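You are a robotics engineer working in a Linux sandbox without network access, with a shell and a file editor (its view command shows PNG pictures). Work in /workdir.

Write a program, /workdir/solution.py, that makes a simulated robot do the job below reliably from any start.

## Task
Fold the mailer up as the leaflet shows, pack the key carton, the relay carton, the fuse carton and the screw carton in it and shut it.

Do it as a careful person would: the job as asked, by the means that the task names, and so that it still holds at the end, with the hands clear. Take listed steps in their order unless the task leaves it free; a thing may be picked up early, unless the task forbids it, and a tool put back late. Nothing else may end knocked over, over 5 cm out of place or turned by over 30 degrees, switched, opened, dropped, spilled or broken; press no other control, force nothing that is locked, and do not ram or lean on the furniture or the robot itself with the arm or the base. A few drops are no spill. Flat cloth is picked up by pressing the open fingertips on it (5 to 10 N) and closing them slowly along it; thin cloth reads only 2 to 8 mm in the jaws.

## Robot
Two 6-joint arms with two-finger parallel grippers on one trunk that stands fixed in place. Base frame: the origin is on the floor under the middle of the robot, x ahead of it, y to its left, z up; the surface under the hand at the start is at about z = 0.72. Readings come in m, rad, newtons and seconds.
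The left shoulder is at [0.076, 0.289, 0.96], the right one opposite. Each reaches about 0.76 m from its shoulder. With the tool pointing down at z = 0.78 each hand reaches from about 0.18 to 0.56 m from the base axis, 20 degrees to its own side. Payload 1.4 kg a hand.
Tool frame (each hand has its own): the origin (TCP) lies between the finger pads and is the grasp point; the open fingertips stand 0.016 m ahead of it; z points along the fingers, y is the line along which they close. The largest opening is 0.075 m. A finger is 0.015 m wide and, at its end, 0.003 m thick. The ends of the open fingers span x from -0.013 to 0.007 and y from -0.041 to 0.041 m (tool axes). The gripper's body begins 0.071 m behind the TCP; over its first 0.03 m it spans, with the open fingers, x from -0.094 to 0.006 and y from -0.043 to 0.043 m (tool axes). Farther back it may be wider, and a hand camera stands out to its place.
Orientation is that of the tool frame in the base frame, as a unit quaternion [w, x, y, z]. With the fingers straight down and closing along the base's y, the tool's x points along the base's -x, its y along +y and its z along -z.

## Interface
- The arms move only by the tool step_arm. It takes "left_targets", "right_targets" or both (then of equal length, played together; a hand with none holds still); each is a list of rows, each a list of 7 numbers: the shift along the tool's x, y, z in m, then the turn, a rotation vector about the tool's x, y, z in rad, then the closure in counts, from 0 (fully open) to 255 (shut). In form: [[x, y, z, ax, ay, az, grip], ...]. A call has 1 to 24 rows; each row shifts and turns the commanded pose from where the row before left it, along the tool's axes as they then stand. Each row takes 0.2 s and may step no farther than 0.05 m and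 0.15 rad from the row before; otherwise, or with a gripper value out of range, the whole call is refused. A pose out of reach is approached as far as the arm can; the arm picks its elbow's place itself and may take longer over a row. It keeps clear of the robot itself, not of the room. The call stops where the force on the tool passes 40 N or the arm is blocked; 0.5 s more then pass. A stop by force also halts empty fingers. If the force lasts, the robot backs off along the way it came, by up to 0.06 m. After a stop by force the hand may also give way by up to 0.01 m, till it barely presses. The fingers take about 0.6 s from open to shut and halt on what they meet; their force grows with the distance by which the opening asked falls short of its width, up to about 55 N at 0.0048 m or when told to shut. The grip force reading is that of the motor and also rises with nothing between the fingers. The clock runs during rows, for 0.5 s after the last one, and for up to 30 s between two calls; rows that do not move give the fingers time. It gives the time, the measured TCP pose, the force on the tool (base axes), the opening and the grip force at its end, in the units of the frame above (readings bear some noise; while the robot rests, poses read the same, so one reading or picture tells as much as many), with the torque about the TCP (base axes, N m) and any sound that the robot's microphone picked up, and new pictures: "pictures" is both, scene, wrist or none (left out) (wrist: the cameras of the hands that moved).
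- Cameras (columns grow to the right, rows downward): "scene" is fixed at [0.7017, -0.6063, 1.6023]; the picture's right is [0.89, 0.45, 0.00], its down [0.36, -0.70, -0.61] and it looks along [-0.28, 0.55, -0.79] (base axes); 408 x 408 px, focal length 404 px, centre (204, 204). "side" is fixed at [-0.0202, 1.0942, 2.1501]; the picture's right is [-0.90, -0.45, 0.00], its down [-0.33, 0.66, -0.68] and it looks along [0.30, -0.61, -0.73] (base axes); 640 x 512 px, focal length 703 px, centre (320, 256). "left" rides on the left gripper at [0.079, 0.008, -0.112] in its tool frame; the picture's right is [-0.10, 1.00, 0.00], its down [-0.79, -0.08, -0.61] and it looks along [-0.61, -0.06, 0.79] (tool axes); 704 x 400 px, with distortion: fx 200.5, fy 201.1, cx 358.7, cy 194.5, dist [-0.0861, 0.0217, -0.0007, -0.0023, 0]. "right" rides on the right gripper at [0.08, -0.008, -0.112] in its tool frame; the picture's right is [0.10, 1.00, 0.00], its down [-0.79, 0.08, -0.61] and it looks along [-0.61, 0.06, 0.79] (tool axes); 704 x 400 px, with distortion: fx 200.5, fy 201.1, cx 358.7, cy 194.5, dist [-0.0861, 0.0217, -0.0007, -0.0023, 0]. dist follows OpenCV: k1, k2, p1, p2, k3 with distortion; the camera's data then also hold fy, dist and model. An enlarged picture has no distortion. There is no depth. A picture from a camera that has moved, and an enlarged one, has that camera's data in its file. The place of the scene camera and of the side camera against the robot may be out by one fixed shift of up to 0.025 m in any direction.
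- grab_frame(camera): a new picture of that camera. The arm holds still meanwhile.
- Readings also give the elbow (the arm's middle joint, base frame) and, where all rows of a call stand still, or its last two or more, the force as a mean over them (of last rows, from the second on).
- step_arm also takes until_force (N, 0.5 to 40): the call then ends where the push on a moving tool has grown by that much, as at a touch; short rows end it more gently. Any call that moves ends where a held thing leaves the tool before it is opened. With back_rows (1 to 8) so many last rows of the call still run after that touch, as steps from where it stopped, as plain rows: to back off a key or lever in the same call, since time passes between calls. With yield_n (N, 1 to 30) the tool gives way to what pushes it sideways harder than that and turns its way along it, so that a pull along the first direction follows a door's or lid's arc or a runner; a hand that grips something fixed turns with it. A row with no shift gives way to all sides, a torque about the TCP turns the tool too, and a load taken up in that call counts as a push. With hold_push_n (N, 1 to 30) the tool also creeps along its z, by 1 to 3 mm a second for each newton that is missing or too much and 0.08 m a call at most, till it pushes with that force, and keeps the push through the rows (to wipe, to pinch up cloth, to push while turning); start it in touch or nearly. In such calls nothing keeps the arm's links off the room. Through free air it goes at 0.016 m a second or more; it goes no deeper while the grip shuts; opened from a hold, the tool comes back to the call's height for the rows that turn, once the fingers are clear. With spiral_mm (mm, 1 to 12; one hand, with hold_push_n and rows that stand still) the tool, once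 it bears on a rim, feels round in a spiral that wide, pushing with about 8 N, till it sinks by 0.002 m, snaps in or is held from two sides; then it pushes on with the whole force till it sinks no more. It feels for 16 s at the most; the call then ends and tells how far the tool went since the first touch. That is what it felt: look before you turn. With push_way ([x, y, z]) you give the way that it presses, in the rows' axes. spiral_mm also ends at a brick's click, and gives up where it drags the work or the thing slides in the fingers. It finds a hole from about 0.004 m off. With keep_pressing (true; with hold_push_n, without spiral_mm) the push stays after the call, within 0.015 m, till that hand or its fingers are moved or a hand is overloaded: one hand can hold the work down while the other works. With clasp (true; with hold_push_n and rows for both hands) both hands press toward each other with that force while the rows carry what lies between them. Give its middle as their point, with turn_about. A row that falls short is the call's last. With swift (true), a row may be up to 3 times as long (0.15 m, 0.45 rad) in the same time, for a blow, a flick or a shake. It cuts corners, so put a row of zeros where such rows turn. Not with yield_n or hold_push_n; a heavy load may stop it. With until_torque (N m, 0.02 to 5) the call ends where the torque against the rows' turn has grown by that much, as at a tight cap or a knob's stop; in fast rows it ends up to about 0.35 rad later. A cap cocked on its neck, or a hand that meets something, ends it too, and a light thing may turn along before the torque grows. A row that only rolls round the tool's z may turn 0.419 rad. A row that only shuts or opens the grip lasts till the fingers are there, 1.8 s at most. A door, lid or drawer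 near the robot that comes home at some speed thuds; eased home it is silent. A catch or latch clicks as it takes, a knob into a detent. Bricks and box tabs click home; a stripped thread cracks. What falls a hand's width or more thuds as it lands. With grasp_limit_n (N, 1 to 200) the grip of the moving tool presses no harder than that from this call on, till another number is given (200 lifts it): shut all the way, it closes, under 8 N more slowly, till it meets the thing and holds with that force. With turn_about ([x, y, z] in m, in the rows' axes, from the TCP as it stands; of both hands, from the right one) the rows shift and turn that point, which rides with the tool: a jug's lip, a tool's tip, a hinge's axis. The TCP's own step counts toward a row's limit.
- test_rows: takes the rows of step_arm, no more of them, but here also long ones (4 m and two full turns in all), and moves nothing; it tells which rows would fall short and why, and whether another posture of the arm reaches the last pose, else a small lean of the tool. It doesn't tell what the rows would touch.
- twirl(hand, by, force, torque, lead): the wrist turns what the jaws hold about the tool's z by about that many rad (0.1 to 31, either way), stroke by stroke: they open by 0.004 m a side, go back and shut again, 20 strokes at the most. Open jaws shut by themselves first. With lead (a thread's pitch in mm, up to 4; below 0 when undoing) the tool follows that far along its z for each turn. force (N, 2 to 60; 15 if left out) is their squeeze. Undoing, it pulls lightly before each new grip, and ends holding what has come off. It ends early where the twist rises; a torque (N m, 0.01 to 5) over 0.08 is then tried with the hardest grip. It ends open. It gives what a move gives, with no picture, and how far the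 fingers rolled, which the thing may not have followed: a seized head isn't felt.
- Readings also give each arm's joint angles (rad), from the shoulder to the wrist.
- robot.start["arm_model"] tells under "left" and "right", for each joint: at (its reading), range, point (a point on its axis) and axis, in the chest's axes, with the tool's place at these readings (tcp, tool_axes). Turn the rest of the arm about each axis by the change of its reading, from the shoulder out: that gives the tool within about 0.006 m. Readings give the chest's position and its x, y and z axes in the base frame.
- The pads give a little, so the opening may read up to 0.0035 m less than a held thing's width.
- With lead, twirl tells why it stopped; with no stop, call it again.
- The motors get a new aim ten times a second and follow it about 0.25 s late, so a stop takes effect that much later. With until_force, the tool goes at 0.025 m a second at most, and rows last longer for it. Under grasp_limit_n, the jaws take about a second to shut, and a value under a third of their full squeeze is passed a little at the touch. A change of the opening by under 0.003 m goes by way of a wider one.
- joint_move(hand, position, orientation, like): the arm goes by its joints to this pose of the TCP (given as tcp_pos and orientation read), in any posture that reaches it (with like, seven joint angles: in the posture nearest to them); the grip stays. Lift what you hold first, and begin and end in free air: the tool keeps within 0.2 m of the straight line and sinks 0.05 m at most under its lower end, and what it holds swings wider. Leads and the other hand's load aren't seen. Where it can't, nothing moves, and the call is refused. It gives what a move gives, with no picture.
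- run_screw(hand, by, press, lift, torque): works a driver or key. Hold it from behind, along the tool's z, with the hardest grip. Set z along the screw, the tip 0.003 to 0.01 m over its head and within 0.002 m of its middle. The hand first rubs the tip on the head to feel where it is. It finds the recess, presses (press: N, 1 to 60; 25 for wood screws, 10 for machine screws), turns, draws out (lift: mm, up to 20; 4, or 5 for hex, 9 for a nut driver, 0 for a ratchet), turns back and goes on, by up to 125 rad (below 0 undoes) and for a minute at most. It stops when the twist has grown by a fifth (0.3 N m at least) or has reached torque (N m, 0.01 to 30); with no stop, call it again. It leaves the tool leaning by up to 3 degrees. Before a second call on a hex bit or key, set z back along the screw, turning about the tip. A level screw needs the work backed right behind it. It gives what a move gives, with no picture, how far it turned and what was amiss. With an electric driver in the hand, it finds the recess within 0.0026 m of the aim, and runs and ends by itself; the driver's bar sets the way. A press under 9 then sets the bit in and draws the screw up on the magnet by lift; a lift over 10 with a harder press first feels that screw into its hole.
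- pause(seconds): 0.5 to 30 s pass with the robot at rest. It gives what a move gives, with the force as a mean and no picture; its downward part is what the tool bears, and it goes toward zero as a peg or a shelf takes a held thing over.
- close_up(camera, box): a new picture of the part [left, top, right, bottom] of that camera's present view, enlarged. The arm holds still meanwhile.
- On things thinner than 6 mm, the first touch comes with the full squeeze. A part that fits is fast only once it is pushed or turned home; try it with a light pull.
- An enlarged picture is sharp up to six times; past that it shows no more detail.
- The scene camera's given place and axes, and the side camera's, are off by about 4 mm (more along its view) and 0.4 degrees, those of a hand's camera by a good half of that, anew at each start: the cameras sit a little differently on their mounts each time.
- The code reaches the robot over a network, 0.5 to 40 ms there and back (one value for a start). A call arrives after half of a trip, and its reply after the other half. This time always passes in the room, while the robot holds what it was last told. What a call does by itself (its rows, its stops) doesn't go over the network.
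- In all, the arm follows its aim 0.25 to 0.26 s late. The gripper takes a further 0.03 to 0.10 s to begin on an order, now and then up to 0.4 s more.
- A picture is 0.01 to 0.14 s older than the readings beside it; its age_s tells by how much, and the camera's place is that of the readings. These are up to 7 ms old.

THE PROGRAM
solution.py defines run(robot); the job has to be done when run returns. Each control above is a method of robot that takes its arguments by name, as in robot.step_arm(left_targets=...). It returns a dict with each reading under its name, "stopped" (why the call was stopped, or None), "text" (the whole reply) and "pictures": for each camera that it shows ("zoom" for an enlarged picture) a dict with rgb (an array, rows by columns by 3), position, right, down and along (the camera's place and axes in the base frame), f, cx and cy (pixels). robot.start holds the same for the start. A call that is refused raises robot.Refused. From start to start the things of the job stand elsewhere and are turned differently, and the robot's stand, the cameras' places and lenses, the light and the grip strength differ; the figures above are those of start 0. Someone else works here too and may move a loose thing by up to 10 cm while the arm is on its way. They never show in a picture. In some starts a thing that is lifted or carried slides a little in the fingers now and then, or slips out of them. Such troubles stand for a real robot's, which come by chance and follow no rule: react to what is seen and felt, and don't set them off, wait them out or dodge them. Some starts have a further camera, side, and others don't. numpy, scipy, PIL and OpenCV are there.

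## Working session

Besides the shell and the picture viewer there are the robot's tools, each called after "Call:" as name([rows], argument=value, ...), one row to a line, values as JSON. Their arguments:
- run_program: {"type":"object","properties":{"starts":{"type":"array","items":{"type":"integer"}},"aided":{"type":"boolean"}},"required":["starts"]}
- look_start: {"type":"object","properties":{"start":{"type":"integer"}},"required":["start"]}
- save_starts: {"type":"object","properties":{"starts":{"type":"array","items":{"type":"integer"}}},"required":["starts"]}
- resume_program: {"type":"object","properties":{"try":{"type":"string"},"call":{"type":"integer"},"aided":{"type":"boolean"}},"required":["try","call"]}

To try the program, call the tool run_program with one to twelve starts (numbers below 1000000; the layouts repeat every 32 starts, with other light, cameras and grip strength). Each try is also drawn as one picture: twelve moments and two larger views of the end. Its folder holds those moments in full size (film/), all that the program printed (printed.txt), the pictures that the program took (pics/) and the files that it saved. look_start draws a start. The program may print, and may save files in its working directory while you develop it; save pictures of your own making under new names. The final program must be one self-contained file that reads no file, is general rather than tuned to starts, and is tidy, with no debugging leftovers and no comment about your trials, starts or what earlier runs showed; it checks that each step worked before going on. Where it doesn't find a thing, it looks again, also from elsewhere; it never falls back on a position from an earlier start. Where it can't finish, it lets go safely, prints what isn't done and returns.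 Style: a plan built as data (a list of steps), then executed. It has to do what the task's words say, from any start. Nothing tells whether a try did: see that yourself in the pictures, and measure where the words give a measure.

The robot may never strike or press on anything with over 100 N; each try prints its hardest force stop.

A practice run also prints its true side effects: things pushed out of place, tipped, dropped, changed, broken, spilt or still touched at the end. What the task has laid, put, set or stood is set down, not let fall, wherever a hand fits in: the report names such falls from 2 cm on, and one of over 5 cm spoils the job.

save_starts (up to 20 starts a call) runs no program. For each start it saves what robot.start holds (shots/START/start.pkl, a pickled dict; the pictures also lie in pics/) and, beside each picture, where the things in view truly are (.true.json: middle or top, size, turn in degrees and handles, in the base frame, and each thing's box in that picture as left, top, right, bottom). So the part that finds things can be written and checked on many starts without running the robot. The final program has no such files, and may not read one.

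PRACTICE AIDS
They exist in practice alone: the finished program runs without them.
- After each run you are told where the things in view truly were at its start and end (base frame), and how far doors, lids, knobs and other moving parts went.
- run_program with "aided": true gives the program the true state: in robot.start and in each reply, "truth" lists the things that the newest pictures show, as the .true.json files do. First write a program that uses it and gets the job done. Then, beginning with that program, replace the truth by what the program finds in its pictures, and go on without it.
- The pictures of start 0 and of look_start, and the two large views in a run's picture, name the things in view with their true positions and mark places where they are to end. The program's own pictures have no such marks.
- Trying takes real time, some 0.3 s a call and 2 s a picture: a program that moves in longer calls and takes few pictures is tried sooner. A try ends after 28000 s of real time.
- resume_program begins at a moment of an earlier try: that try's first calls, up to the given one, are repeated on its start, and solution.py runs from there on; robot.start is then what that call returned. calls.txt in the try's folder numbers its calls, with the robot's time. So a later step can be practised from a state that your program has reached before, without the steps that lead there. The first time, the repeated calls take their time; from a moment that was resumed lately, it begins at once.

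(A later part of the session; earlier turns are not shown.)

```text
truly, parts that move: mailer left wall top turns from 90 (shut) to 0 (open) degrees: 0 at the start, -0.9 to 98.3 on the way, 91.3 at the end; mailer left inner wall turns from 90 (shut) to 0 (open) degrees: 0 at the start, 0 to 110.8 on the way, 88 at the end; mailer right front ear turns from 90 (shut) to 0 (open) degrees: -0 at the start, -73 to 172 on the way, 89.5 at the end; mailer left outer wall turns from 90 (shut) to 0 (open) degrees: 0 at the start, -1.1 to 90.7 on the way, 89.6 at the end; mailer front wall turns from 90 (shut) to 0 (open) degrees: 0 at the start, 0 to 160.1 on the way, 89.1 at the end; mailer left back ear turns from 90 (shut) to 0 (open) degrees: 0 at the start, -48.7 to 170.8 on the way, 89.6 at the end; mailer left front ear turns from 90 (shut) to 0 (open) degrees: -0 at the start, -73 to 172 on the way, 89.5 at the end; mailer right outer wall turns from 90 (shut) to 0 (open) degrees: 0 at the start, -1 to 90.5 on the way, 89.6 at the end

start 171: the program ran to its end; ended at 347 s after 197 calls; force stops 5, the hardest at 40 N; side effects: none; picture: runs/096_start171/film.png
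truly, at the start (base frame, m): mailer middle [0.312, -0.054, 0.721], turned -87.0 degrees; key carton middle [0.425, 0.284, 0.728], turned -48.0 degrees; mailer inside top [0.316, -0.054, 0.723], turned -87.0 degrees; relay carton middle [0.312, 0.328, 0.73], turned -141.0 degrees; fuse carton middle [0.194, -0.284, 0.728], turned -58.0 degrees; screw carton middle [0.458, -0.278, 0.728], turned -100.0 degrees; mailer right wall top middle [0.321, -0.224, 0.721], turned to 0.0 degrees (shut 90.0, open 0.0); mailer right outer wall middle [0.319, -0.189, 0.721], turned to 0.0 degrees (shut 90.0, open 0.0); mailer right back ear middle [0.41, -0.176, 0.721], turned to 0.0 degrees (shut 90.0, open 0.0); mailer right inner wall middle [0.323, -0.258, 0.721], turned to 0.0 degrees (shut 90.0, open 0.0); mailer right front ear middle [0.227, -0.186, 0.721], turned to -0.0 degrees (shut 90.0, open 0.0); mailer right lid wing middle [0.503, -0.159, 0.721], turned to 0.0 degrees (shut 90.0, open 0.0); mailer back wall middle [0.405, -0.049, 0.721], turned to -0.0 degrees (shut 90.0, open 0.0); mailer left outer wall middle [0.305, 0.081, 0.721], turned to 0.0 degrees (shut 90.0, open 0.0); mailer left wall top middle [0.303, 0.116, 0.721], turned to 0.0 degrees (shut 90.0, open 0.0); mailer left front ear middle [0.214, 0.068, 0.721], turned to -0.0 degrees (shut 90.0, open 0.0)
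truly, at the end (base frame, m): mailer middle [0.411, -0.074, 0.722], turned -92.0 degrees; key carton middle [0.452, 0.315, 0.728], turned -1.0 degrees; mailer inside top [0.415, -0.074, 0.723], turned -92.0 degrees; relay carton middle [0.312, 0.328, 0.73], turned -141.0 degrees; fuse carton middle [0.194, -0.284, 0.728], turned -58.0 degrees; screw carton middle [0.486, -0.373, 0.728], turned 89.0 degrees; mailer right inner wall middle [0.405, -0.278, 0.722], turned to 0.2 degrees (shut 90.0, open 0.0); mailer left inner wall middle [0.417, 0.13, 0.722], turned to 0.8 degrees (shut 90.0, open 0.0); mailer right wall top middle [0.406, -0.244, 0.722], turned to -0.2 degrees (shut 90.0, open 0.0); mailer left wall top middle [0.416, 0.096, 0.722], turned to -0.1 degrees (shut 90.0, open 0.0); mailer right lid wing middle [0.486, -0.192, 0.844], turned to 9.8 degrees (shut 90.0, open 0.0); mailer left front ear middle [0.331, 0.05, 0.749], turned to -37.3 degrees (shut 90.0, open 0.0); mailer left lid wing middle [0.498, 0.038, 0.844], turned to -0.9 degrees (shut 90.0, open 0.0); mailer right front ear middle [0.368, -0.172, 0.756], turned to 91.4 degrees (shut 90.0, open 0.0); mailer left outer wall middle [0.415, 0.061, 0.722], turned to -0.9 degrees (shut 90.0, open 0.0); mailer right outer wall middle [0.407, -0.209, 0.722], turned to 0.3 degrees (shut 90.0, open 0.0)
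truly, parts that move: mailer right wall top turns from 90 (shut) to 0 (open) degrees: 0 at the start, -0.2 to 0.6 on the way, -0.2 at the end; mailer right outer wall turns from 90 (shut) to 0 (open) degrees: 0 at the start, -1 to 0.6 on the way, 0.3 at the end; mailer right back ear turns from 90 (shut) to 0 (open) degrees: 0 at the start, -70.9 to 172 on the way, 90.2 at the end; mailer right inner wall turns from 90 (shut) to 0 (open) degrees: 0 at the start, -0.2 to 0.3 on the way, 0.2 at the end; mailer right front ear turns from 90 (shut) to 0 (open) degrees: -0 at the start, -74.7 to 172 on the way, 91.4 at the end; mailer right lid wing turns from 90 (shut) to 0 (open) degrees: 0 at the start, 0 to 31.7 on the way, 9.8 at the end; mailer back wall turns from 90 (shut) to 0 (open) degrees: -0 at the start, -0.1 to 160.4 on the way, 80 at the end; mailer left outer wall turns from 90 (shut) to 0 (open) degrees: 0 at the start, -1.1 to 2.4 on the way, -0.9 at the end
Could not fold the left back ear in: stopped in row 12 (left hand): the force on the tool passed its limit at 40 N (the readings are from after the stop); the commanded pose is now the measured one
Could not fold the left back ear in: stopped in row 10 (left hand): the force on the tool passed its limit at 40 N (the readings are from after the stop); the commanded pose is now the measured one
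Could not fold the left back ear in: stopped in row 10 (left hand): the force on the tool passed its limit at 40 N (the readings are from after the stop); the commanded pose is now the measured one
Could not fold the left back ear in: stopped in row 10 (left hand): the force on the tool passed its limit at 40 N (the readings are from after the stop); the commanded pose is now the measured one
Could not fold the left back ear in: stopped in row 7 (left hand): the force on the tool passed its limit at 40 N (the readings are from after the stop); the commanded pose is now the measured one

start 173: the program ran to its end; ended at 910 s after 501 calls; force stops 1, the hardest at 40 N; side effects: none; picture: runs/096_start173/film.png
truly, at the start (base frame, m): mailer middle [0.43, -0.064, 0.721], turned -120.0 degrees; key carton middle [0.421, 0.237, 0.728], turned 179.0 degrees; mailer inside top [0.434, -0.066, 0.723], turned -120.0 degrees; relay carton middle [0.447, 0.384, 0.73], turned 56.0 degrees; fuse carton middle [0.406, -0.322, 0.728], turned -26.0 degrees; screw carton middle [0.342, -0.473, 0.728], turned 38.0 degrees; mailer right front ear middle [0.287, -0.128, 0.721], turned to -0.0 degrees (shut 90.0, open 0.0); mailer left front ear middle [0.416, 0.092, 0.721], turned to -0.0 degrees (shut 90.0, open 0.0); mailer right outer wall middle [0.362, -0.181, 0.721], turned to 0.0 degrees (shut 90.0, open 0.0); mailer right wall top middle [0.345, -0.211, 0.721], turned to 0.0 degrees (shut 90.0, open 0.0); mailer right inner wall middle [0.327, -0.24, 0.721], turned to 0.0 degrees (shut 90.0, open 0.0); mailer front wall middle [0.35, -0.017, 0.721], turned to 0.0 degrees (shut 90.0, open 0.0); mailer right back ear middle [0.445, -0.22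, 0.721], turned to 0.0 degrees (shut 90.0, open 0.0); mailer left outer wall middle [0.499, 0.053, 0.721], turned to 0.0 degrees (shut 90.0, open 0.0); mailer left wall top middle [0.516, 0.083, 0.721], turned to 0.0 degrees (shut 90.0, open 0.0); mailer left inner wall middle [0.533, 0.112, 0.721], turned to 0.0 degrees (shut 90.0, open 0.0)
truly, at the end (base frame, m): mailer middle [0.39, -0.016, 0.721], turned -93.0 degrees; key carton middle [0.426, -0.018, 0.731], turned 89.0 degrees; mailer inside top [0.394, -0.017, 0.723], turned -93.0 degrees; relay carton middle [0.381, 0.029, 0.733], turned -93.0 degrees; fuse carton middle [0.377, -0.022, 0.731], turned -4.0 degrees; screw carton middle [0.375, -0.068, 0.731], turned 177.0 degrees; mailer left wall top middle [0.395, 0.084, 0.784], turned to 92.3 degrees (shut 90.0, open 0.0); mailer right wall top middle [0.386, -0.117, 0.784], turned to 91.9 degrees (shut 90.0, open 0.0); mailer left front ear middle [0.36, 0.085, 0.752], turned to 89.6 degrees (shut 90.0, open 0.0); mailer left outer wall middle [0.395, 0.087, 0.753], turned to 89.6 degrees (shut 90.0, open 0.0); mailer right outer wall middle [0.385, -0.12, 0.753], turned to 89.6 degrees (shut 90.0, open 0.0); mailer right front ear middle [0.351, -0.115, 0.752], turned to 89.5 degrees (shut 90.0, open 0.0); mailer left inner wall middle [0.395, 0.08, 0.753], turned to 87.1 degrees (shut 90.0, open 0.0); mailer right inner wall middle [0.386, -0.113, 0.753], turned to 87.5 degrees (shut 90.0, open 0.0); mailer left lid wing middle [0.394, 0.07, 0.759], turned to 103.2 degrees (shut 90.0, open 0.0); mailer right lid wing middle [0.386, -0.106, 0.759], turned to 94.7 degrees (shut 90.0, open 0.0)
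truly, parts that move: mailer right front ear turns from 90 (shut) to 0 (open) degrees: -0 at the start, -76.5 to 172 on the way, 89.5 at the end; mailer left front ear turns from 90 (shut) to 0 (open) degrees: -0 at the start, -76.5 to 172 on the way, 89.6 at the end; mailer right outer wall turns from 90 (shut) to 0 (open) degrees: 0 at the start, -0.7 to 90.4 on the way, 89.6 at the end; mailer right wall top turns from 90 (shut) to 0 (open) degrees: 0 at the start, -0.7 to 99.1 on the way, 91.9 at the end; mailer right inner wall turns from 90 (shut) to 0 (open) degrees: 0 at the start, 0 to 111.3 on the way, 87.5 at the end; mailer front wall turns from 90 (shut) to 0 (open) degrees: 0 at the start, 0 to 160.9 on the way, 89.1 at the end; mailer right back ear turns from 90 (shut) to 0 (open) degrees: 0 at the start, -68.5 to 172 on the way, 89.6 at the end; mailer left outer wall turns from 90 (shut) to 0 (open) degrees: 0 at the start, -2.4 to 90.4 on the way, 89.6 at the end
Could not clear the way of the fuse carton: stopped in row 3 (right hand): the held thing left the tool; the commanded pose is now the measured one
Could not clear the way of the fuse carton: the fuse carton was missed
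Could not fold the back wall up: stopped in row 3 (right hand): the force on the tool passed its limit at 40 N (the readings are from after the stop); the commanded pose is now the measured one

start 174: the program ran to its end; ended at 315 s after 174 calls; force stops 0; side effects: kit box is still touched; picture: runs/096_start174/film.png
truly, at the start (base frame, m): mailer middle [0.447, 0.011, 0.721], turned -122.0 degrees; key carton middle [0.45, 0.291, 0.728], turned -67.0 degrees; mailer inside top [0.45, 0.008, 0.723], turned -122.0 degrees; relay carton middle [0.344, 0.449, 0.73], turned -92.0 degrees; fuse carton middle [0.516, -0.3, 0.728], turned 78.0 degrees; screw carton middle [0.293, -0.396, 0.728], turned -24.0 degrees; mailer right inner wall middle [0.337, -0.162, 0.721], turned to 0.0 degrees (shut 90.0, open 0.0); mailer right wall top middle [0.356, -0.133, 0.721], turned to 0.0 degrees (shut 90.0, open 0.0); mailer right outer wall middle [0.374, -0.103, 0.721], turned to 0.0 degrees (shut 90.0, open 0.0); mailer right front ear middle [0.301, -0.048, 0.721], turned to -0.0 degrees (shut 90.0, open 0.0); mailer front wall middle [0.368, 0.06, 0.721], turned to 0.0 degrees (shut 90.0, open 0.0); mailer right back ear middle [0.456, -0.146, 0.721], turned to 0.0 degrees (shut 90.0, open 0.0); mailer left front ear middle [0.437, 0.167, 0.721], turned to -0.0 degrees (shut 90.0, open 0.0); mailer left outer wall middle [0.519, 0.125, 0.721], turned to 0.0 degrees (shut 90.0, open 0.0); mailer right lid wing middle [0.541, -0.186, 0.721], turned to 0.0 degrees (shut 90.0, open 0.0); mailer back wall middle [0.525, -0.039, 0.721], turned to -0.0 degrees (shut 90.0, open 0.0)
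truly, at the end (base frame, m): mailer middle [0.394, -0.039, 0.721], turned -79.0 degrees; key carton middle [0.456, 0.332, 0.728], turned 2.0 degrees; mailer inside top [0.398, -0.038, 0.723], turned -79.0 degrees; relay carton middle [0.344, 0.449, 0.73], turned -92.0 degrees; fuse carton middle [0.493, -0.328, 0.728], turned 46.0 degrees; screw carton middle [0.293, -0.396, 0.728], turned -24.0 degrees; mailer left outer wall middle [0.368, 0.094, 0.721], turned to 0.0 degrees (shut 90.0, open 0.0); mailer front wall middle [0.331, -0.051, 0.753], turned to 85.0 degrees (shut 90.0, open 0.0); mailer left front ear middle [0.292, 0.065, 0.75], turned to -36.8 degrees (shut 90.0, open 0.0); mailer left wall top middle [0.361, 0.128, 0.722], turned to 0.1 degrees (shut 90.0, open 0.0); mailer left back ear middle [0.459, 0.104, 0.722], turned to 0.0 degrees (shut 90.0, open 0.0); mailer back wall middle [0.486, -0.021, 0.721], turned to 0.0 degrees (shut 90.0, open 0.0); mailer left inner wall middle [0.355, 0.162, 0.722], turned to -0.0 degrees (shut 90.0, open 0.0); mailer right back ear middle [0.509, -0.146, 0.722], turned to 0.1 degrees (shut 90.0, open 0.0); mailer right inner wall middle [0.434, -0.239, 0.722], turned to 0.0 degrees (shut 90.0, open 0.0); mailer right lid wing middle [0.598, -0.116, 0.722], turned to 0.2 degrees (shut 90.0, open 0.0)
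truly, parts that move: mailer right inner wall turns from 90 (shut) to 0 (open) degrees: 0 at the start, 0 to 0 on the way, 0 at the end; mailer right wall top turns from 90 (shut) to 0 (open) degrees: 0 at the start, 0 to 0.1 on the way, 0.1 at the end; mailer right outer wall turns from 90 (shut) to 0 (open) degrees: 0 at the start, 0 to 0.2 on the way, 0 at the end; mailer right front ear turns from 90 (shut) to 0 (open) degrees: -0 at the start, -72.5 to 0.1 on the way, -36.8 at the end; mailer front wall turns from 90 (shut) to 0 (open) degrees: 0 at the start, 0 to 160 on the way, 85 at the end; mailer right back ear turns from 90 (shut) to 0 (open) degrees: 0 at the start, 0 to 0.1 on the way, 0.1 at the end; mailer left front ear turns from 90 (shut) to 0 (open) degrees: -0 at the start, -72.5 to -0 on the way, -36.8 at the end; mailer left outer wall turns from 90 (shut) to 0 (open) degrees: 0 at the start, 0 to 0.1 on the way, 0 at the end
Could not lift the back wall: stopped in row 2 (right hand): the arm was blocked (hand on something outside); the commanded pose is now the measured one
Could not lift the back wall: stopped in row 13 (right hand): the arm was blocked (hand on something outside); the commanded pose is now the measured one
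Could not lift the back wall: stopped in row 2 (right hand): the arm was blocked (hand on something outside); the commanded pose is now the measured one
Could not lift the back wall: stopped in row 13 (right hand): the arm was blocked (hand on something outside); the commanded pose is now the measured one
Could not lift the back wall: stopped in row 14 (right hand): the arm was blocked (hand on something outside); the commanded pose is now the measured one

start 177: the program ran to its end; ended at 937 s after 523 calls; force stops 2, the hardest at 40 N; side effects: none; picture: runs/096_start177/film.png
truly, at the start (base frame, m): mailer middle [0.33, 0.034, 0.721], turned -76.0 degrees; key carton middle [0.226, 0.393, 0.728], turned -128.0 degrees; mailer inside top [0.334, 0.035, 0.723], turned -76.0 degrees; relay carton middle [0.368, 0.312, 0.73], turned 15.0 degrees; fuse carton middle [0.271, -0.353, 0.728], turned 94.0 degrees; screw carton middle [0.394, -0.31, 0.728], turned 10.0 degrees; mailer left outer wall middle [0.298, 0.165, 0.721], turned to 0.0 degrees (shut 90.0, open 0.0); mailer left wall top middle [0.29, 0.199, 0.721], turned to 0.0 degrees (shut 90.0, open 0.0); mailer left back ear middle [0.389, 0.179, 0.721], turned to 0.0 degrees (shut 90.0, open 0.0); mailer left inner wall middle [0.282, 0.232, 0.721], turned to 0.0 degrees (shut 90.0, open 0.0); mailer left front ear middle [0.211, 0.136, 0.721], turned to -0.0 degrees (shut 90.0, open 0.0); mailer back wall middle [0.42, 0.056, 0.721], turned to -0.0 degrees (shut 90.0, open 0.0); mailer front wall middle [0.24, 0.012, 0.721], turned to 0.0 degrees (shut 90.0, open 0.0); mailer right front ear middle [0.271, -0.111, 0.721], turned to -0.0 degrees (shut 90.0, open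 0.0); mailer left lid wing middle [0.483, 0.19, 0.721], turned to 0.0 degrees (shut 90.0, open 0.0); mailer right outer wall middle [0.361, -0.097, 0.721], turned to 0.0 degrees (shut 90.0, open 0.0)
truly, at the end (base frame, m): mailer middle [0.392, -0.013, 0.721], turned -91.0 degrees; key carton middle [0.431, -0.008, 0.731], turned -90.0 degrees; mailer inside top [0.396, -0.013, 0.723], turned -91.0 degrees; relay carton middle [0.382, 0.033, 0.733], turned -91.0 degrees; fuse carton middle [0.382, -0.027, 0.731], turned 180.0 degrees; screw carton middle [0.382, -0.071, 0.731], turned 0.0 degrees; mailer left wall top middle [0.393, 0.087, 0.784], turned to 91.7 degrees (shut 90.0, open 0.0); mailer right wall top middle [0.391, -0.113, 0.784], turned to 92.4 degrees (shut 90.0, open 0.0); mailer left front ear middle [0.359, 0.087, 0.752], turned to 89.5 degrees (shut 90.0, open 0.0); mailer left outer wall middle [0.393, 0.09, 0.753], turned to 89.6 degrees (shut 90.0, open 0.0); mailer right front ear middle [0.357, -0.113, 0.752], turned to 89.5 degrees (shut 90.0, open 0.0); mailer left inner wall middle [0.393, 0.083, 0.753], turned to 87.6 degrees (shut 90.0, open 0.0); mailer right outer wall middle [0.391, -0.117, 0.753], turned to 89.6 degrees (shut 90.0, open 0.0); mailer left lid wing middle [0.393, 0.073, 0.759], turned to 103.3 degrees (shut 90.0, open 0.0); mailer right inner wall middle [0.391, -0.11, 0.753], turned to 86.9 degrees (shut 90.0, open 0.0); mailer right lid wing middle [0.391, -0.103, 0.759], turned to 94.3 degrees (shut 90.0, open 0.0)
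truly, parts that move: mailer left outer wall turns from 90 (shut) to 0 (open) degrees: 0 at the start, -1.9 to 90.4 on the way, 89.6 at the end; mailer left wall top turns from 90 (shut) to 0 (open) degrees: 0 at the start, -0.9 to 98.2 on the way, 91.7 at the end; mailer left back ear turns from 90 (shut) to 0 (open) degrees: 0 at the start, -36.8 to 172 on the way, 90 at the end; mailer left inner wall turns from 90 (shut) to 0 (open) degrees: 0 at the start, 0 to 111.3 on the way, 87.6 at the end; mailer left front ear turns from 90 (shut) to 0 (open) degrees: -0 at the start, -76.5 to 172 on the way, 89.5 at the end; mailer back wall turns from 90 (shut) to 0 (open) degrees: -0 at the start, -0.1 to 160.7 on the way, 90.1 at the end; mailer front wall turns from 90 (shut) to 0 (open) degrees: 0 at the start, 0 to 160.8 on the way, 89.1 at the end; mailer right front ear turns from 90 (shut) to 0 (open) degrees: -0 at the start, -76.5 to 172 on the way, 89.5 at the end
Could not fold the front wall up: the edge slipped from the fingers
Could not lift the back wall: the edge slipped from the fingers
Could not fold the left back ear in: stopped in row 7 (left hand): the force on the tool passed its limit at 40 N (the readings are from after the stop); the commanded pose is now the measured one
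Could not fold the left back ear in: stopped in row 7 (left hand): the force on the tool passed its limit at 40 N (the readings are from after the stop); the commanded pose is now the measured one

start 179: the program ran to its end; ended at 608 s after 311 calls; force stops 1, the hardest at 40 N; side effects: none; picture: runs/096_start179/film.png
truly, at the start (base frame, m): mailer middle [0.339, -0.033, 0.721], turned -102.0 degrees; key carton middle [0.485, 0.213, 0.728], turned -36.0 degrees; mailer inside top [0.343, -0.034, 0.723], turned -102.0 degrees; relay carton middle [0.337, 0.259, 0.73], turned 22.0 degrees; fuse carton middle [0.282, -0.428, 0.728], turned -152.0 degrees; screw carton middle [0.415, -0.309, 0.728], turned 166.0 degrees; mailer front wall middle [0.248, -0.014, 0.721], turned to 0.0 degrees (shut 90.0, open 0.0); mailer left front ear middle [0.277, 0.111, 0.721], turned to -0.0 degrees (shut 90.0, open 0.0); mailer left outer wall middle [0.368, 0.098, 0.721], turned to 0.0 degrees (shut 90.0, open 0.0); mailer right inner wall middle [0.295, -0.233, 0.721], turned to 0.0 degrees (shut 90.0, open 0.0); mailer right wall top middle [0.302, -0.199, 0.721], turned to 0.0 degrees (shut 90.0, open 0.0); mailer right outer wall middle [0.31, -0.165, 0.721], turned to 0.0 degrees (shut 90.0, open 0.0); mailer left wall top middle [0.376, 0.132, 0.721], turned to 0.0 degrees (shut 90.0, open 0.0); mailer right back ear middle [0.401, -0.178, 0.721], turned to 0.0 degrees (shut 90.0, open 0.0); mailer left inner wall middle [0.383, 0.166, 0.721], turned to 0.0 degrees (shut 90.0, open 0.0); mailer right front ear middle [0.222, -0.138, 0.721], turned to -0.0 degrees (shut 90.0, open 0.0)
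truly, at the end (base frame, m): mailer middle [0.399, -0.047, 0.721], turned -83.0 degrees; key carton middle [0.476, 0.332, 0.728], turned 5.0 degrees; mailer inside top [0.403, -0.047, 0.723], turned -83.0 degrees; relay carton middle [0.333, 0.341, 0.73], turned 6.0 degrees; fuse carton middle [0.282, -0.428, 0.728], turned -152.0 degrees; screw carton middle [0.479, -0.348, 0.728], turned 94.0 degrees; mailer left inner wall middle [0.378, 0.138, 0.779], turned to 1.2 degrees (shut 90.0, open 0.0); mailer right inner wall middle [0.42, -0.233, 0.778], turned to 1.1 degrees (shut 90.0, open 0.0); mailer left wall top middle [0.381, 0.111, 0.759], turned to 1.1 degrees (shut 90.0, open 0.0); mailer right wall top middle [0.417, -0.205, 0.758], turned to 1.1 degrees (shut 90.0, open 0.0); mailer left outer wall middle [0.384, 0.082, 0.739], turned to 33.8 degrees (shut 90.0, open 0.0); mailer right outer wall middle [0.414, -0.176, 0.739], turned to 33.4 degrees (shut 90.0, open 0.0); mailer right front ear middle [0.375, -0.15, 0.753], turned to 91.3 degrees (shut 90.0, open 0.0); mailer left front ear middle [0.352, 0.048, 0.753], turned to 90.6 degrees (shut 90.0, open 0.0); mailer left lid wing middle [0.478, 0.078, 0.841], turned to -0.2 degrees (shut 90.0, open 0.0); mailer left back ear middle [0.432, 0.061, 0.759], turned to 82.5 degrees (shut 90.0, open 0.0)
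truly, parts that move: mailer front wall turns from 90 (shut) to 0 (open) degrees: 0 at the start, 0 to 157.3 on the way, 86.2 at the end; mailer left front ear turns from 90 (shut) to 0 (open) degrees: -0 at the start, -62.2 to 172 on the way, 90.6 at the end; mailer left outer wall turns from 90 (shut) to 0 (open) degrees: 0 at the start, -1 to 75.2 on the way, 33.8 at the end; mailer right inner wall turns from 90 (shut) to 0 (open) degrees: 0 at the start, 0 to 6.4 on the way, 1.1 at the end; mailer right wall top turns from 90 (shut) to 0 (open) degrees: 0 at the start, -0.7 to 7.2 on the way, 1.1 at the end; mailer right outer wall turns from 90 (shut) to 0 (open) degrees: 0 at the start, 0 to 75.5 on the way, 33.4 at the end; mailer left wall top turns from 90 (shut) to 0 (open) degrees: 0 at the start, -1 to 7.6 on the way, 1.1 at the end; mailer right back ear turns from 90 (shut) to 0 (open) degrees: 0 at the start, -2.5 to 164.7 on the way, 85 at the end
Could not fold the front wall up: the edge slipped from the fingers
Could not fold the back wall up: stopped in row 7 (right hand): the force on the tool passed its limit at 40 N (the readings are from after the stop); the commanded pose is now the measured one
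Could not get a clear view: stopped in row 8 (right hand): the arm was blocked; the commanded pose is now the measured one
Could not square the back wall: the back panel stands at 75 degrees
Could not square the back wall: the back panel stands at 74 degrees
Could not square the back wall: the back panel stands at 74 degrees
Could not square the back wall: the back panel stands at 74 degrees
Could not square the back wall: the back panel stands at 74 degrees

start 180: the program ran to its end; ended at 854 s after 475 calls; force stops 0; side effects: none; picture: runs/096_start180/film.png
truly, at the start (base frame, m): mailer middle [0.415, -0.109, 0.721], turned -95.0 degrees; key carton middle [0.508, 0.243, 0.728], turned -76.0 degrees; mailer inside top [0.418, -0.109, 0.723], turned -95.0 degrees; relay carton middle [0.382, 0.231, 0.73], turned -84.0 degrees; fuse carton middle [0.47, -0.378, 0.728], turned -160.0 degrees; screw carton middle [0.551, -0.341, 0.728], turned 103.0 degrees; mailer left front ear middle [0.333, 0.025, 0.721], turned to -0.0 degrees (shut 90.0, open 0.0); scrap tray middle [0.43, -0.565, 0.735], turned -90.0 degrees; mailer left wall top middle [0.428, 0.06, 0.721], turned to 0.0 degrees (shut 90.0, open 0.0); mailer left outer wall middle [0.425, 0.025, 0.721], turned to 0.0 degrees (shut 90.0, open 0.0); mailer left inner wall middle [0.431, 0.094, 0.721], turned to 0.0 degrees (shut 90.0, open 0.0); mailer front wall middle [0.322, -0.102, 0.721], turned to 0.0 degrees (shut 90.0, open 0.0); probe block middle [0.45, -0.781, 0.747], turned -90.0 degrees; guard plate middle [0.45, -0.8, 0.757], turned -90.0 degrees; mailer left back ear middle [0.516, 0.01, 0.721], turned to 0.0 degrees (shut 90.0, open 0.0); mailer right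 inner wall middle [0.398, -0.313, 0.721], turned to 0.0 degrees (shut 90.0, open 0.0)
truly, at the end (base frame, m): mailer middle [0.396, -0.015, 0.721], turned -92.0 degrees; key carton middle [0.435, -0.016, 0.731], turned -92.0 degrees; mailer inside top [0.4, -0.015, 0.723], turned -92.0 degrees; relay carton middle [0.389, 0.028, 0.733], turned -93.0 degrees; fuse carton middle [0.387, -0.022, 0.731], turned -3.0 degrees; screw carton middle [0.383, -0.066, 0.731], turned 177.0 degrees; mailer right wall top middle [0.393, -0.115, 0.784], turned to 92.7 degrees (shut 90.0, open 0.0); mailer left wall top middle [0.4, 0.085, 0.785], turned to 87.9 degrees (shut 90.0, open 0.0); mailer left front ear middle [0.366, 0.086, 0.752], turned to 89.5 degrees (shut 90.0, open 0.0); mailer left outer wall middle [0.401, 0.088, 0.753], turned to 89.6 degrees (shut 90.0, open 0.0); mailer right outer wall middle [0.392, -0.119, 0.753], turned to 89.6 degrees (shut 90.0, open 0.0); mailer right front ear middle [0.358, -0.114, 0.752], turned to 89.5 degrees (shut 90.0, open 0.0); mailer left inner wall middle [0.4, 0.081, 0.754], turned to 91.4 degrees (shut 90.0, open 0.0); mailer right inner wall middle [0.393, -0.111, 0.753], turned to 86.7 degrees (shut 90.0, open 0.0); mailer right lid wing middle [0.393, -0.105, 0.759], turned to 95.0 degrees (shut 90.0, open 0.0); mailer left lid wing middle [0.4, 0.071, 0.759], turned to 103.3 degrees (shut 90.0, open 0.0)
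truly, parts that move: mailer left front ear turns from 90 (shut) to 0 (open) degrees: -0 at the start, -74 to 171.8 on the way, 89.5 at the end; mailer left wall top turns from 90 (shut) to 0 (open) degrees: 0 at the start, -0.8 to 99 on the way, 87.9 at the end; mailer left outer wall turns from 90 (shut) to 0 (open) degrees: 0 at the start, -0.7 to 91.1 on the way, 89.6 at the end; mailer left inner wall turns from 90 (shut) to 0 (open) degrees: 0 at the start, 0 to 110.6 on the way, 91.4 at the end; mailer front wall turns from 90 (shut) to 0 (open) degrees: 0 at the start, 0 to 160.3 on the way, 89.1 at the end; mailer left back ear turns from 90 (shut) to 0 (open) degrees: 0 at the start, -35.6 to 170.8 on the way, 89.6 at the end; mailer right inner wall turns from 90 (shut) to 0 (open) degrees: 0 at the start, 0 to 110.2 on the way, 86.7 at the end; mailer right wall top turns from 90 (shut) to 0 (open) degrees: 0 at the start, -0.7 to 99 on the way, 92.7 at the end

start 183: the program ran to its end; ended at 833 s after 459 calls; force stops 0; side effects: none; picture: runs/096_start183/film.png
truly, at the start (base frame, m): mailer middle [0.384, -0.185, 0.721], turned -110.0 degrees; key carton middle [0.434, 0.208, 0.728], turned 2.0 degrees; mailer inside top [0.388, -0.186, 0.723], turned -110.0 degrees; relay carton middle [0.483, 0.127, 0.73], turned -94.0 degrees; fuse carton middle [0.299, -0.467, 0.728], turned -60.0 degrees; screw carton middle [0.48, -0.444, 0.728], turned 113.0 degrees; hold-down bar middle [0.43, 0.463, 0.735], turned -90.0 degrees; mailer right inner wall middle [0.315, -0.377, 0.721], turned to 0.0 degrees (shut 90.0, open 0.0); mailer right wall top middle [0.326, -0.345, 0.721], turned to 0.0 degrees (shut 90.0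, open 0.0); hold-down bar middle [0.43, 0.508, 0.735], turned -90.0 degrees; mailer right outer wall middle [0.338, -0.312, 0.721], turned to 0.0 degrees (shut 90.0, open 0.0); mailer right back ear middle [0.427, -0.336, 0.721], turned to 0.0 degrees (shut 90.0, open 0.0); mailer right front ear middle [0.255, -0.273, 0.721], turned to -0.0 degrees (shut 90.0, open 0.0); mailer right lid wing middle [0.519, -0.357, 0.721], turned to 0.0 degrees (shut 90.0, open 0.0); display circuit board middle [0.391, 0.619, 0.738], turned -89.0 degrees; display circuit board middle [0.469, 0.619, 0.738], turned -91.0 degrees
truly, at the end (base frame, m): mailer middle [0.382, -0.012, 0.721], turned -91.0 degrees; key carton middle [0.419, -0.012, 0.731], turned -91.0 degrees; mailer inside top [0.386, -0.012, 0.723], turned -91.0 degrees; relay carton middle [0.37, 0.03, 0.733], turned 89.0 degrees; fuse carton middle [0.372, -0.015, 0.731], turned -2.0 degrees; screw carton middle [0.367, -0.063, 0.731], turned 178.0 degrees; mailer right wall top middle [0.38, -0.112, 0.784], turned to 91.4 degrees (shut 90.0, open 0.0); mailer left wall top middle [0.385, 0.089, 0.784], turned to 90.6 degrees (shut 90.0, open 0.0); mailer right outer wall middle [0.38, -0.115, 0.753], turned to 89.6 degrees (shut 90.0, open 0.0); mailer left front ear middle [0.35, 0.089, 0.752], turned to 89.6 degrees (shut 90.0, open 0.0); mailer left outer wall middle [0.385, 0.092, 0.753], turned to 89.6 degrees (shut 90.0, open 0.0); mailer right inner wall middle [0.38, -0.108, 0.753], turned to 88.0 degrees (shut 90.0, open 0.0); mailer left inner wall middle [0.385, 0.085, 0.753], turned to 88.8 degrees (shut 90.0, open 0.0); mailer right lid wing middle [0.38, -0.101, 0.759], turned to 95.0 degrees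 (shut 90.0, open 0.0); mailer left lid wing middle [0.385, 0.075, 0.759], turned to 103.3 degrees (shut 90.0, open 0.0); mailer right back ear middle [0.413, -0.112, 0.751], turned to 89.6 degrees (shut 90.0, open 0.0)
truly, parts that move: mailer right inner wall turns from 90 (shut) to 0 (open) degrees: 0 at the start, 0 to 110 on the way, 88 at the end; mailer right wall top turns from 90 (shut) to 0 (open) degrees: 0 at the start, -0.8 to 98.9 on the way, 91.4 at the end; mailer right outer wall turns from 90 (shut) to 0 (open) degrees: 0 at the start, -1.3 to 90.4 on the way, 89.6 at the end; mailer right back ear turns from 90 (shut) to 0 (open) degrees: 0 at the start, -74.2 to 172 on the way, 89.6 at the end; mailer right front ear turns from 90 (shut) to 0 (open) degrees: -0 at the start, -76.5 to 172 on the way, 89.5 at the end; mailer right lid wing turns from 90 (shut) to 0 (open) degrees: 0 at the start, -18.7 to 172 on the way, 95 at the end; mailer left front ear turns from 90 (shut) to 0 (open) degrees: -0 at the start, -76.5 to 172 on the way, 89.6 at the end; mailer left inner wall turns from 90 (shut) to 0 (open) degrees: 0 at the start, 0 to 109.8 on the way, 88.8 at the end

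start 184: the program ran to its end; ended at 897 s after 504 calls; force stops 0; side effects: none; picture: runs/096_start184/film.png
truly, at the start (base frame, m): mailer middle [0.31, 0.035, 0.721], turned -117.0 degrees; key carton middle [0.337, 0.386, 0.728], turned -5.0 degrees; mailer inside top [0.313, 0.033, 0.723], turned -117.0 degrees; relay carton middle [0.296, 0.287, 0.73], turned 67.0 degrees; fuse carton middle [0.255, -0.37, 0.728], turned 136.0 degrees; screw carton middle [0.275, -0.276, 0.728], turned -2.0 degrees; mailer right back ear middle [0.333, -0.12, 0.721], turned to 0.0 degrees (shut 90.0, open 0.0); mailer right lid wing middle [0.422, -0.152, 0.721], turned to 0.0 degrees (shut 90.0, open 0.0); mailer right outer wall middle [0.248, -0.085, 0.721], turned to 0.0 degrees (shut 90.0, open 0.0); mailer right wall top middle [0.232, -0.116, 0.721], turned to 0.0 degrees (shut 90.0, open 0.0); mailer back wall middle [0.393, -0.008, 0.721], turned to -0.0 degrees (shut 90.0, open 0.0); mailer lid middle [0.474, -0.049, 0.721], turned to -0.0 degrees (shut 90.0, open 0.0); mailer right inner wall middle [0.217, -0.147, 0.721], turned to 0.0 degrees (shut 90.0, open 0.0); mailer tuck flap middle [0.552, -0.089, 0.721], turned to -0.0 degrees (shut 90.0, open 0.0); mailer left front ear middle [0.286, 0.19, 0.721], turned to -0.0 degrees (shut 90.0, open 0.0); mailer left outer wall middle [0.371, 0.155, 0.721], turned to 0.0 degrees (shut 90.0, open 0.0)
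truly, at the end (base frame, m): mailer middle [0.387, -0.001, 0.721], turned -89.0 degrees; key carton middle [0.424, 0.003, 0.731], turned -88.0 degrees; relay carton middle [0.374, 0.043, 0.733], turned -89.0 degrees; fuse carton middle [0.373, -0.011, 0.731], turned -179.0 degrees; screw carton middle [0.376, -0.052, 0.731], turned 1.0 degrees; mailer left wall top middle [0.385, 0.1, 0.784], turned to 92.0 degrees (shut 90.0, open 0.0); mailer right wall top middle [0.389, -0.101, 0.784], turned to 92.0 degrees (shut 90.0, open 0.0); mailer left front ear middle [0.35, 0.099, 0.752], turned to 89.5 degrees (shut 90.0, open 0.0); mailer left outer wall middle [0.384, 0.103, 0.753], turned to 89.6 degrees (shut 90.0, open 0.0); mailer right outer wall middle [0.389, -0.104, 0.753], turned to 89.6 degrees (shut 90.0, open 0.0); mailer left inner wall middle [0.385, 0.096, 0.753], turned to 87.4 degrees (shut 90.0, open 0.0); mailer right inner wall middle [0.389, -0.097, 0.753], turned to 87.4 degrees (shut 90.0, open 0.0); mailer right lid wing middle [0.389, -0.09, 0.759], turned to 95.4 degrees (shut 90.0, open 0.0); mailer left lid wing middle [0.385, 0.086, 0.759], turned to 103.3 degrees (shut 90.0, open 0.0); mailer left back ear middle [0.418, 0.1, 0.751], turned to 89.6 degrees (shut 90.0, open 0.0); mailer right back ear middle [0.422, -0.1, 0.751], turned to 89.6 degrees (shut 90.0, open 0.0)
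truly, parts that move: mailer right back ear turns from 90 (shut) to 0 (open) degrees: 0 at the start, -68 to 172 on the way, 89.6 at the end; mailer right lid wing turns from 90 (shut) to 0 (open) degrees: 0 at the start, -18.1 to 172 on the way, 95.4 at the end; mailer right outer wall turns from 90 (shut) to 0 (open) degrees: 0 at the start, -0.6 to 90.4 on the way, 89.6 at the end; mailer right wall top turns from 90 (shut) to 0 (open) degrees: 0 at the start, -0.7 to 99.2 on the way, 92 at the end; mailer back wall turns from 90 (shut) to 0 (open) degrees: -0 at the start, -0.1 to 160.2 on the way, 90.1 at the end; mailer lid turns from 90 (shut) to 0 (open) degrees: -0 at the start, -12 to 91 on the way, 91 at the end; mailer right inner wall turns from 90 (shut) to 0 (open) degrees: 0 at the start, -0.2 to 111.2 on the way, 87.4 at the end; mailer tuck flap turns from 90 (shut) to 0 (open) degrees: -0 at the start, -0.2 to 120.6 on the way, 88.6 at the end
Could not fold the front wall up: the edge slipped from the fingers
Could not pack the relay carton: stopped in row 6 (left hand): the held thing left the tool; the commanded pose is now the measured one

start 189: the program ran to its end; ended at 946 s after 530 calls; force stops 1, the hardest at 40 N; side effects: none; picture: runs/096_start189/film.png
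truly, at the start (base frame, m): mailer middle [0.379, -0.306, 0.721], turned -109.0 degrees; key carton middle [0.363, 0.286, 0.728], turned 148.0 degrees; mailer inside top [0.383, -0.307, 0.723], turned -109.0 degrees; relay carton middle [0.222, 0.209, 0.73], turned 162.0 degrees; fuse carton middle [0.329, -0.036, 0.728], turned 135.0 degrees; screw carton middle [0.231, -0.27, 0.728], turned 50.0 degrees; mailer front wall middle [0.291, -0.275, 0.721], turned to 0.0 degrees (shut 90.0, open 0.0); mailer left front ear middle [0.335, -0.155, 0.721], turned to -0.0 degrees (shut 90.0, open 0.0); mailer right front ear middle [0.25, -0.395, 0.721], turned to -0.0 degrees (shut 90.0, open 0.0); mailer left outer wall middle [0.424, -0.178, 0.721], turned to 0.0 degrees (shut 90.0, open 0.0); mailer right outer wall middle [0.334, -0.433, 0.721], turned to 0.0 degrees (shut 90.0, open 0.0); mailer left wall top middle [0.435, -0.145, 0.721], turned to 0.0 degrees (shut 90.0, open 0.0); mailer back wall middle [0.467, -0.336, 0.721], turned to -0.0 degrees (shut 90.0, open 0.0); mailer right wall top middle [0.323, -0.466, 0.721], turned to 0.0 degrees (shut 90.0, open 0.0); mailer left inner wall middle [0.447, -0.113, 0.721], turned to 0.0 degrees (shut 90.0, open 0.0); mailer left back ear middle [0.508, -0.216, 0.721], turned to 0.0 degrees (shut 90.0, open 0.0)
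truly, at the end (base frame, m): mailer middle [0.369, -0.001, 0.721], turned -87.0 degrees; key carton middle [0.408, 0.002, 0.731], turned 94.0 degrees; mailer inside top [0.373, 0.0, 0.723], turned -87.0 degrees; fuse carton middle [0.361, -0.003, 0.731], turned -177.0 degrees; screw carton middle [0.354, -0.055, 0.731], turned -21.0 degrees; mailer left wall top middle [0.364, 0.099, 0.785], turned to 84.3 degrees (shut 90.0, open 0.0); mailer right wall top middle [0.374, -0.101, 0.784], turned to 92.6 degrees (shut 90.0, open 0.0); mailer right front ear middle [0.34, -0.102, 0.752], turned to 89.5 degrees (shut 90.0, open 0.0); mailer left outer wall middle [0.364, 0.103, 0.753], turned to 89.6 degrees (shut 90.0, open 0.0); mailer right outer wall middle [0.375, -0.104, 0.753], turned to 89.6 degrees (shut 90.0, open 0.0); mailer left front ear middle [0.329, 0.098, 0.752], turned to 89.5 degrees (shut 90.0, open 0.0); mailer left inner wall middle [0.364, 0.096, 0.754], turned to 95.0 degrees (shut 90.0, open 0.0); mailer right inner wall middle [0.374, -0.097, 0.753], turned to 86.7 degrees (shut 90.0, open 0.0); mailer right lid wing middle [0.374, -0.09, 0.759], turned to 95.4 degrees (shut 90.0, open 0.0); mailer left lid wing middle [0.365, 0.086, 0.759], turned to 103.2 degrees (shut 90.0, open 0.0); mailer left back ear middle [0.397, 0.101, 0.751], turned to 89.6 degrees (shut 90.0, open 0.0)
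truly, parts that move: mailer front wall turns from 90 (shut) to 0 (open) degrees: 0 at the start, -0.2 to 161.1 on the way, 89.1 at the end; mailer left front ear turns from 90 (shut) to 0 (open) degrees: -0 at the start, -77.4 to 172 on the way, 89.5 at the end; mailer right front ear turns from 90 (shut) to 0 (open) degrees: -0 at the start, -77.4 to 172 on the way, 89.5 at the end; mailer left outer wall turns from 90 (shut) to 0 (open) degrees: 0 at the start, -1.2 to 90.4 on the way, 89.6 at the end; mailer right outer wall turns from 90 (shut) to 0 (open) degrees: 0 at the start, -1 to 90.4 on the way, 89.6 at the end; mailer left wall top turns from 90 (shut) to 0 (open) degrees: 0 at the start, -0.9 to 99 on the way, 84.3 at the end; mailer back wall turns from 90 (shut) to 0 (open) degrees: -0 at the start, -0.1 to 160.9 on the way, 91.2 at the end; mailer right wall top turns from 90 (shut) to 0 (open) degrees: 0 at the start, -0.8 to 99.3 on the way, 92.6 at the end
Could not clear the way of the screw carton: stopped in row 8 (right hand): the held thing left the tool; the commanded pose is now the measured one
Could not fold the front wall up: the edge slipped from the fingers
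Could not fold the left side wall up and lock it: stopped in row 1 (right hand): the force on the tool passed its limit at 40 N (the readings are from after the stop); the commanded pose is now the measured one
```

```bash
cd /workdir; for s in 171 177; do echo "=== $s"; grep -n "== 13" -A9 runs/096_start$s/trace.txt | cut -c1-190 | head -34; done; grep -h "see#" runs/096_start171/log.txt | tail -9 | cut -c1-160
```

```text
=== 171
136:== 13 fold the left back ear in
137-#137 280s fold_ear:139 L[-200,-30,120] e[0,0,0] F[0,1,0] 
138-#138 283s fold_ear:139 L[-146,122,56] e[-35,9,38] F[0,0,0] R[182,-18,4] e[2,-3,2] F[1,0,1] STOP stopped in row 12 (left hand): the force on the tool passed its limit at 40 N (the reading
139->>   #138 283s fold_ear:139 L[-146,122,56] e[-35,9,38] F[0,0,0] R[182,-18,4] e[2,-3,2] F[1,0,1] STOP stopped in row 12 (left hand): the force on the tool passed its limit at 40 N (the re
140->> 13 fold_ear(-1, 'back') #136-138 FAIL stopped in row 12 (left hand): the force on the tool passed its limit at 40 N (the readings are from after the stop); the commanded pose is now t
141->>     lbe-36 rfe91 rbe90  d[-2,-11],0.9
142-#141 285s - L[-147,125,56] e[-1,2,0] F[0,-2,0] R[182,-19,3] e[0,-1,0] F[0,2,1] 
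143-#142 286s - L[-147,125,56] e[-1,2,0] F[0,-2,-1] R[182,-19,3] e[0,-1,0] F[2,1,2] 
144-#143 288s - L[-178,120,118] e[-3,1,-8] F[0,1,0] R[208,-18,73] e[0,-1,-2] F[0,1,-1] 
145-#146 291s - R[208,-19,128] e[0,-1,-2] F[0,0,-1] L[-176,117,126] e[0,-1,-4] F[0,0,-1] 
--
148:== 13 fold the left back ear in
149-#150 297s fold_ear:139 L[-177,113,52] e[-66,-1,34] F[0,-2,0] R[182,-18,9] e[2,-3,7] F[0,0,0] STOP stopped in row 10 (left hand): the force on the tool passed its limit at 40 N (the readi
150->>   #150 297s fold_ear:139 L[-177,113,52] e[-66,-1,34] F[0,-2,0] R[182,-18,9] e[2,-3,7] F[0,0,0] STOP stopped in row 10 (left hand): the force on the tool passed its limit at 40 N (the 
151->> 13 fold_ear(-1, 'back') #149-150 FAIL stopped in row 10 (left hand): the force on the tool passed its limit at 40 N (the readings are from after the stop); the commanded pose is now t
152->>     lbe-36 rfe91 rbe90  d[-2,-11],1.2
153-#153 299s - L[-178,117,54] e[1,3,1] F[1,-2,1] R[180,-18,8] e[-1,0,-1] F[0,0,-1] 
154-#154 300s - L[-178,117,54] e[1,3,1] F[1,-2,0] R[180,-17,8] e[-1,0,-1] F[0,0,0] 
155-#155 302s - L[-208,114,123] e[-1,4,0] F[0,2,-1] R[207,-17,81] e[0,0,1] F[0,0,-2] 
156-#158 305s - R[208,-19,129] e[0,-2,-1] F[0,0,-1] L[-207,110,128] e[-1,0,-2] F[0,0,0] 
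157-#159 307s - R[201,-28,119] e[1,-1,-1] F[1,3,-1] L[-199,-32,121] e[0,1,1] F[0,2,0] 
--
159:== 13 fold the left back ear in
160-#162 310s fold_ear:139 L[-180,110,53] e[-68,-3,35] F[1,2,0] R[182,-17,7] e[2,-2,5] F[0,0,0] STOP stopped in row 10 (left hand): the force on the tool passed its limit at 40 N (the readin
161->>   #162 310s fold_ear:139 L[-180,110,53] e[-68,-3,35] F[1,2,0] R[182,-17,7] e[2,-2,5] F[0,0,0] STOP stopped in row 10 (left hand): the force on the tool passed its limit at 40 N (the r
162->> 13 fold_ear(-1, 'back') #161-162 FAIL stopped in row 10 (left hand): the force on the tool passed its limit at 40 N (the readings are from after the stop); the commanded pose is now t
163->>     lbe-36 rfe91 rbe90  d[-2,-11],1.1
164-#165 312s - L[-180,114,54] e[0,2,1] F[0,-4,1] R[181,-18,6] e[-1,-1,-1] F[0,1,0] 
165-#166 314s - L[-180,114,54] e[0,2,1] F[1,-3,0] R[181,-18,6] e[-1,-1,-1] F[0,1,-1] 
166-#167 316s - L[-210,114,124] e[-3,4,1] F[0,0,0] R[207,-17,81] e[-1,0,3] F[0,0,-1] 
167-#170 318s - R[208,-19,128] e[0,-2,-2] F[-1,0,-1] L[-210,108,129] e[-2,-1,-1] F[0,-2,-1] 
168-#171 320s - R[200,-28,119] e[0,-1,-1] F[1,1,0] L[-200,-35,121] e[-1,-2,1] F[0,1,0] 
--
170:== 13 fold the left back ear in
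=== 177
155:== 13 fold the left back ear in
156-#154 319s fold_ear:139 L[-200,-31,119] e[0,-1,-1] F[0,-1,0] 
157-#155 321s fold_ear:139 L[-204,115,70] e[-93,2,52] F[1,0,1] R[180,-19,40] e[0,-4,38] F[0,0,-1] STOP stopped in row 7 (left hand): the force on the tool passed its limit at 40 N (the readi
158->>   #155 321s fold_ear:139 L[-204,115,70] e[-93,2,52] F[1,0,1] R[180,-19,40] e[0,-4,38] F[0,0,-1] STOP stopped in row 7 (left hand): the force on the tool passed its limit at 40 N (the 
159->> 13 fold_ear(-1, 'back') #153-155 FAIL stopped in row 7 (left hand): the force on the tool passed its limit at 40 N (the readings are from after the stop); the commanded pose is now th
160->>     rfe91 rbe90 lbe-37 rw12  d[-5,-4],1.0
161-#158 323s - L[-205,115,69] e[-1,0,0] F[0,0,1] R[180,-19,40] e[0,0,0] F[-1,2,0] 
162-#159 324s - L[-206,115,69] e[-1,0,0] F[0,0,1] R[180,-20,40] e[-1,0,0] F[0,1,0] 
163-#160 327s - L[-237,106,130] e[-3,-4,-8] F[0,0,-1] R[206,-15,116] e[0,4,4] F[0,0,0] 
164-#163 329s - R[207,-19,129] e[0,-1,-1] F[0,0,-2] L[-235,108,135] e[-2,-2,-3] F[0,1,-1] 
--
167:== 13 fold the left back ear in
168-#167 334s fold_ear:139 L[-208,115,62] e[-97,1,44] F[0,-1,1] R[180,-21,41] e[0,-6,39] F[1,1,0] STOP stopped in row 7 (left hand): the force on the tool passed its limit at 40 N (the readi
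169->>   #167 334s fold_ear:139 L[-208,115,62] e[-97,1,44] F[0,-1,1] R[180,-21,41] e[0,-6,39] F[1,1,0] STOP stopped in row 7 (left hand): the force on the tool passed its limit at 40 N (the 
170->> 13 fold_ear(-1, 'back') #166-167 FAIL stopped in row 7 (left hand): the force on the tool passed its limit at 40 N (the readings are from after the stop); the commanded pose is now th
171->>     rfe91 lbe-37 rbe90 rw12  d[-5,-4],1.1
172-#170 336s - L[-208,113,62] e[-1,0,0] F[0,1,1] R[180,-20,41] e[0,1,0] F[0,1,0] 
173-#171 337s - L[-208,113,62] e[-1,0,0] F[0,0,0] R[180,-20,41] e[0,1,0] F[0,0,0] 
174-#172 340s - L[-235,106,128] e[1,-3,-2] F[0,1,-1] R[207,-17,117] e[1,3,5] F[0,1,0] 
175-#175 342s - R[206,-21,128] e[0,-1,-2] F[0,0,-1] L[-236,108,129] e[0,0,-1] F[0,1,-1] 
176-#176 344s - R[200,-31,119] e[0,-1,-1] F[0,1,0] L[-200,-30,120] e[0,-1,0] F[1,2,0] 
--
178:== 13 fold the left back ear in
179-#179 350s fold_ear:139 L[-112,114,19] e[0,0,1] F[0,-3,1] R[182,-17,1] e[2,-2,-1] F[1,1,22] 
180-#181 358s fold_ear:140 L[-58,56,22] e[-2,0,0] F[-1,-2,1] 
181-#182 362s fold_ear:141 L[-200,-30,120] e[0,0,0] F[0,2,-2] 
182->>   see#183 0.73/311 mv[1,-2],-0.2 d[-4,-6],0.8 F81 B77 lbe90 
183->> 13 fold_ear #178 362s
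184-== 14 fold the left front ear in
185-#184 368s fold_ear:139 L[-123,-105,18] e[-2,-1,-1] F[0,0,0] 
186-#186 375s fold_ear:140 L[-60,-57,23] e[-4,-2,0] F[-3,0,1] 
187-#188 381s fold_ear:141 L[-201,-31,119] e[-1,-1,-1] F[0,-1,1] 
  see#105 0.51/128 mv[3,4],-0.0 d[1,-7],1.2 B33 lbe-1 rbe-1 rw13 
  see#125 0.75/727 mv[-4,-3],-0.0 d[-3,-11],1.1 B95 lbe-37 rbe-36 
  see#130 0.70/326 mv[-1,-1],0.3 d[-4,-12],1.4 F82 B80 rbe89 
  see#136 0.70/326 mv[2,1],-0.5 d[-2,-11],0.9 F78 B80 rfe89(91) 
  see#149 0.75/678 mv[0,-1],0.3 d[-2,-11],1.2 F79 B80 lbe-38 
  see#161 0.75/674 mv[0,0],-0.1 d[-2,-11],1.1 F79 B80 lbe-39 
  see#173 0.74/670 mv[0,0],-0.0 d[-2,-11],1.1 F79 B80 lbe-39 
  see#185 0.74/670 mv[0,0],0.0 d[-2,-11],1.1 F79 B80 lbe-40 
  see#197 0.75/680 mv[0,0],-0.0 d[-2,-11],1.1 F79 B80 lbe-38 
```

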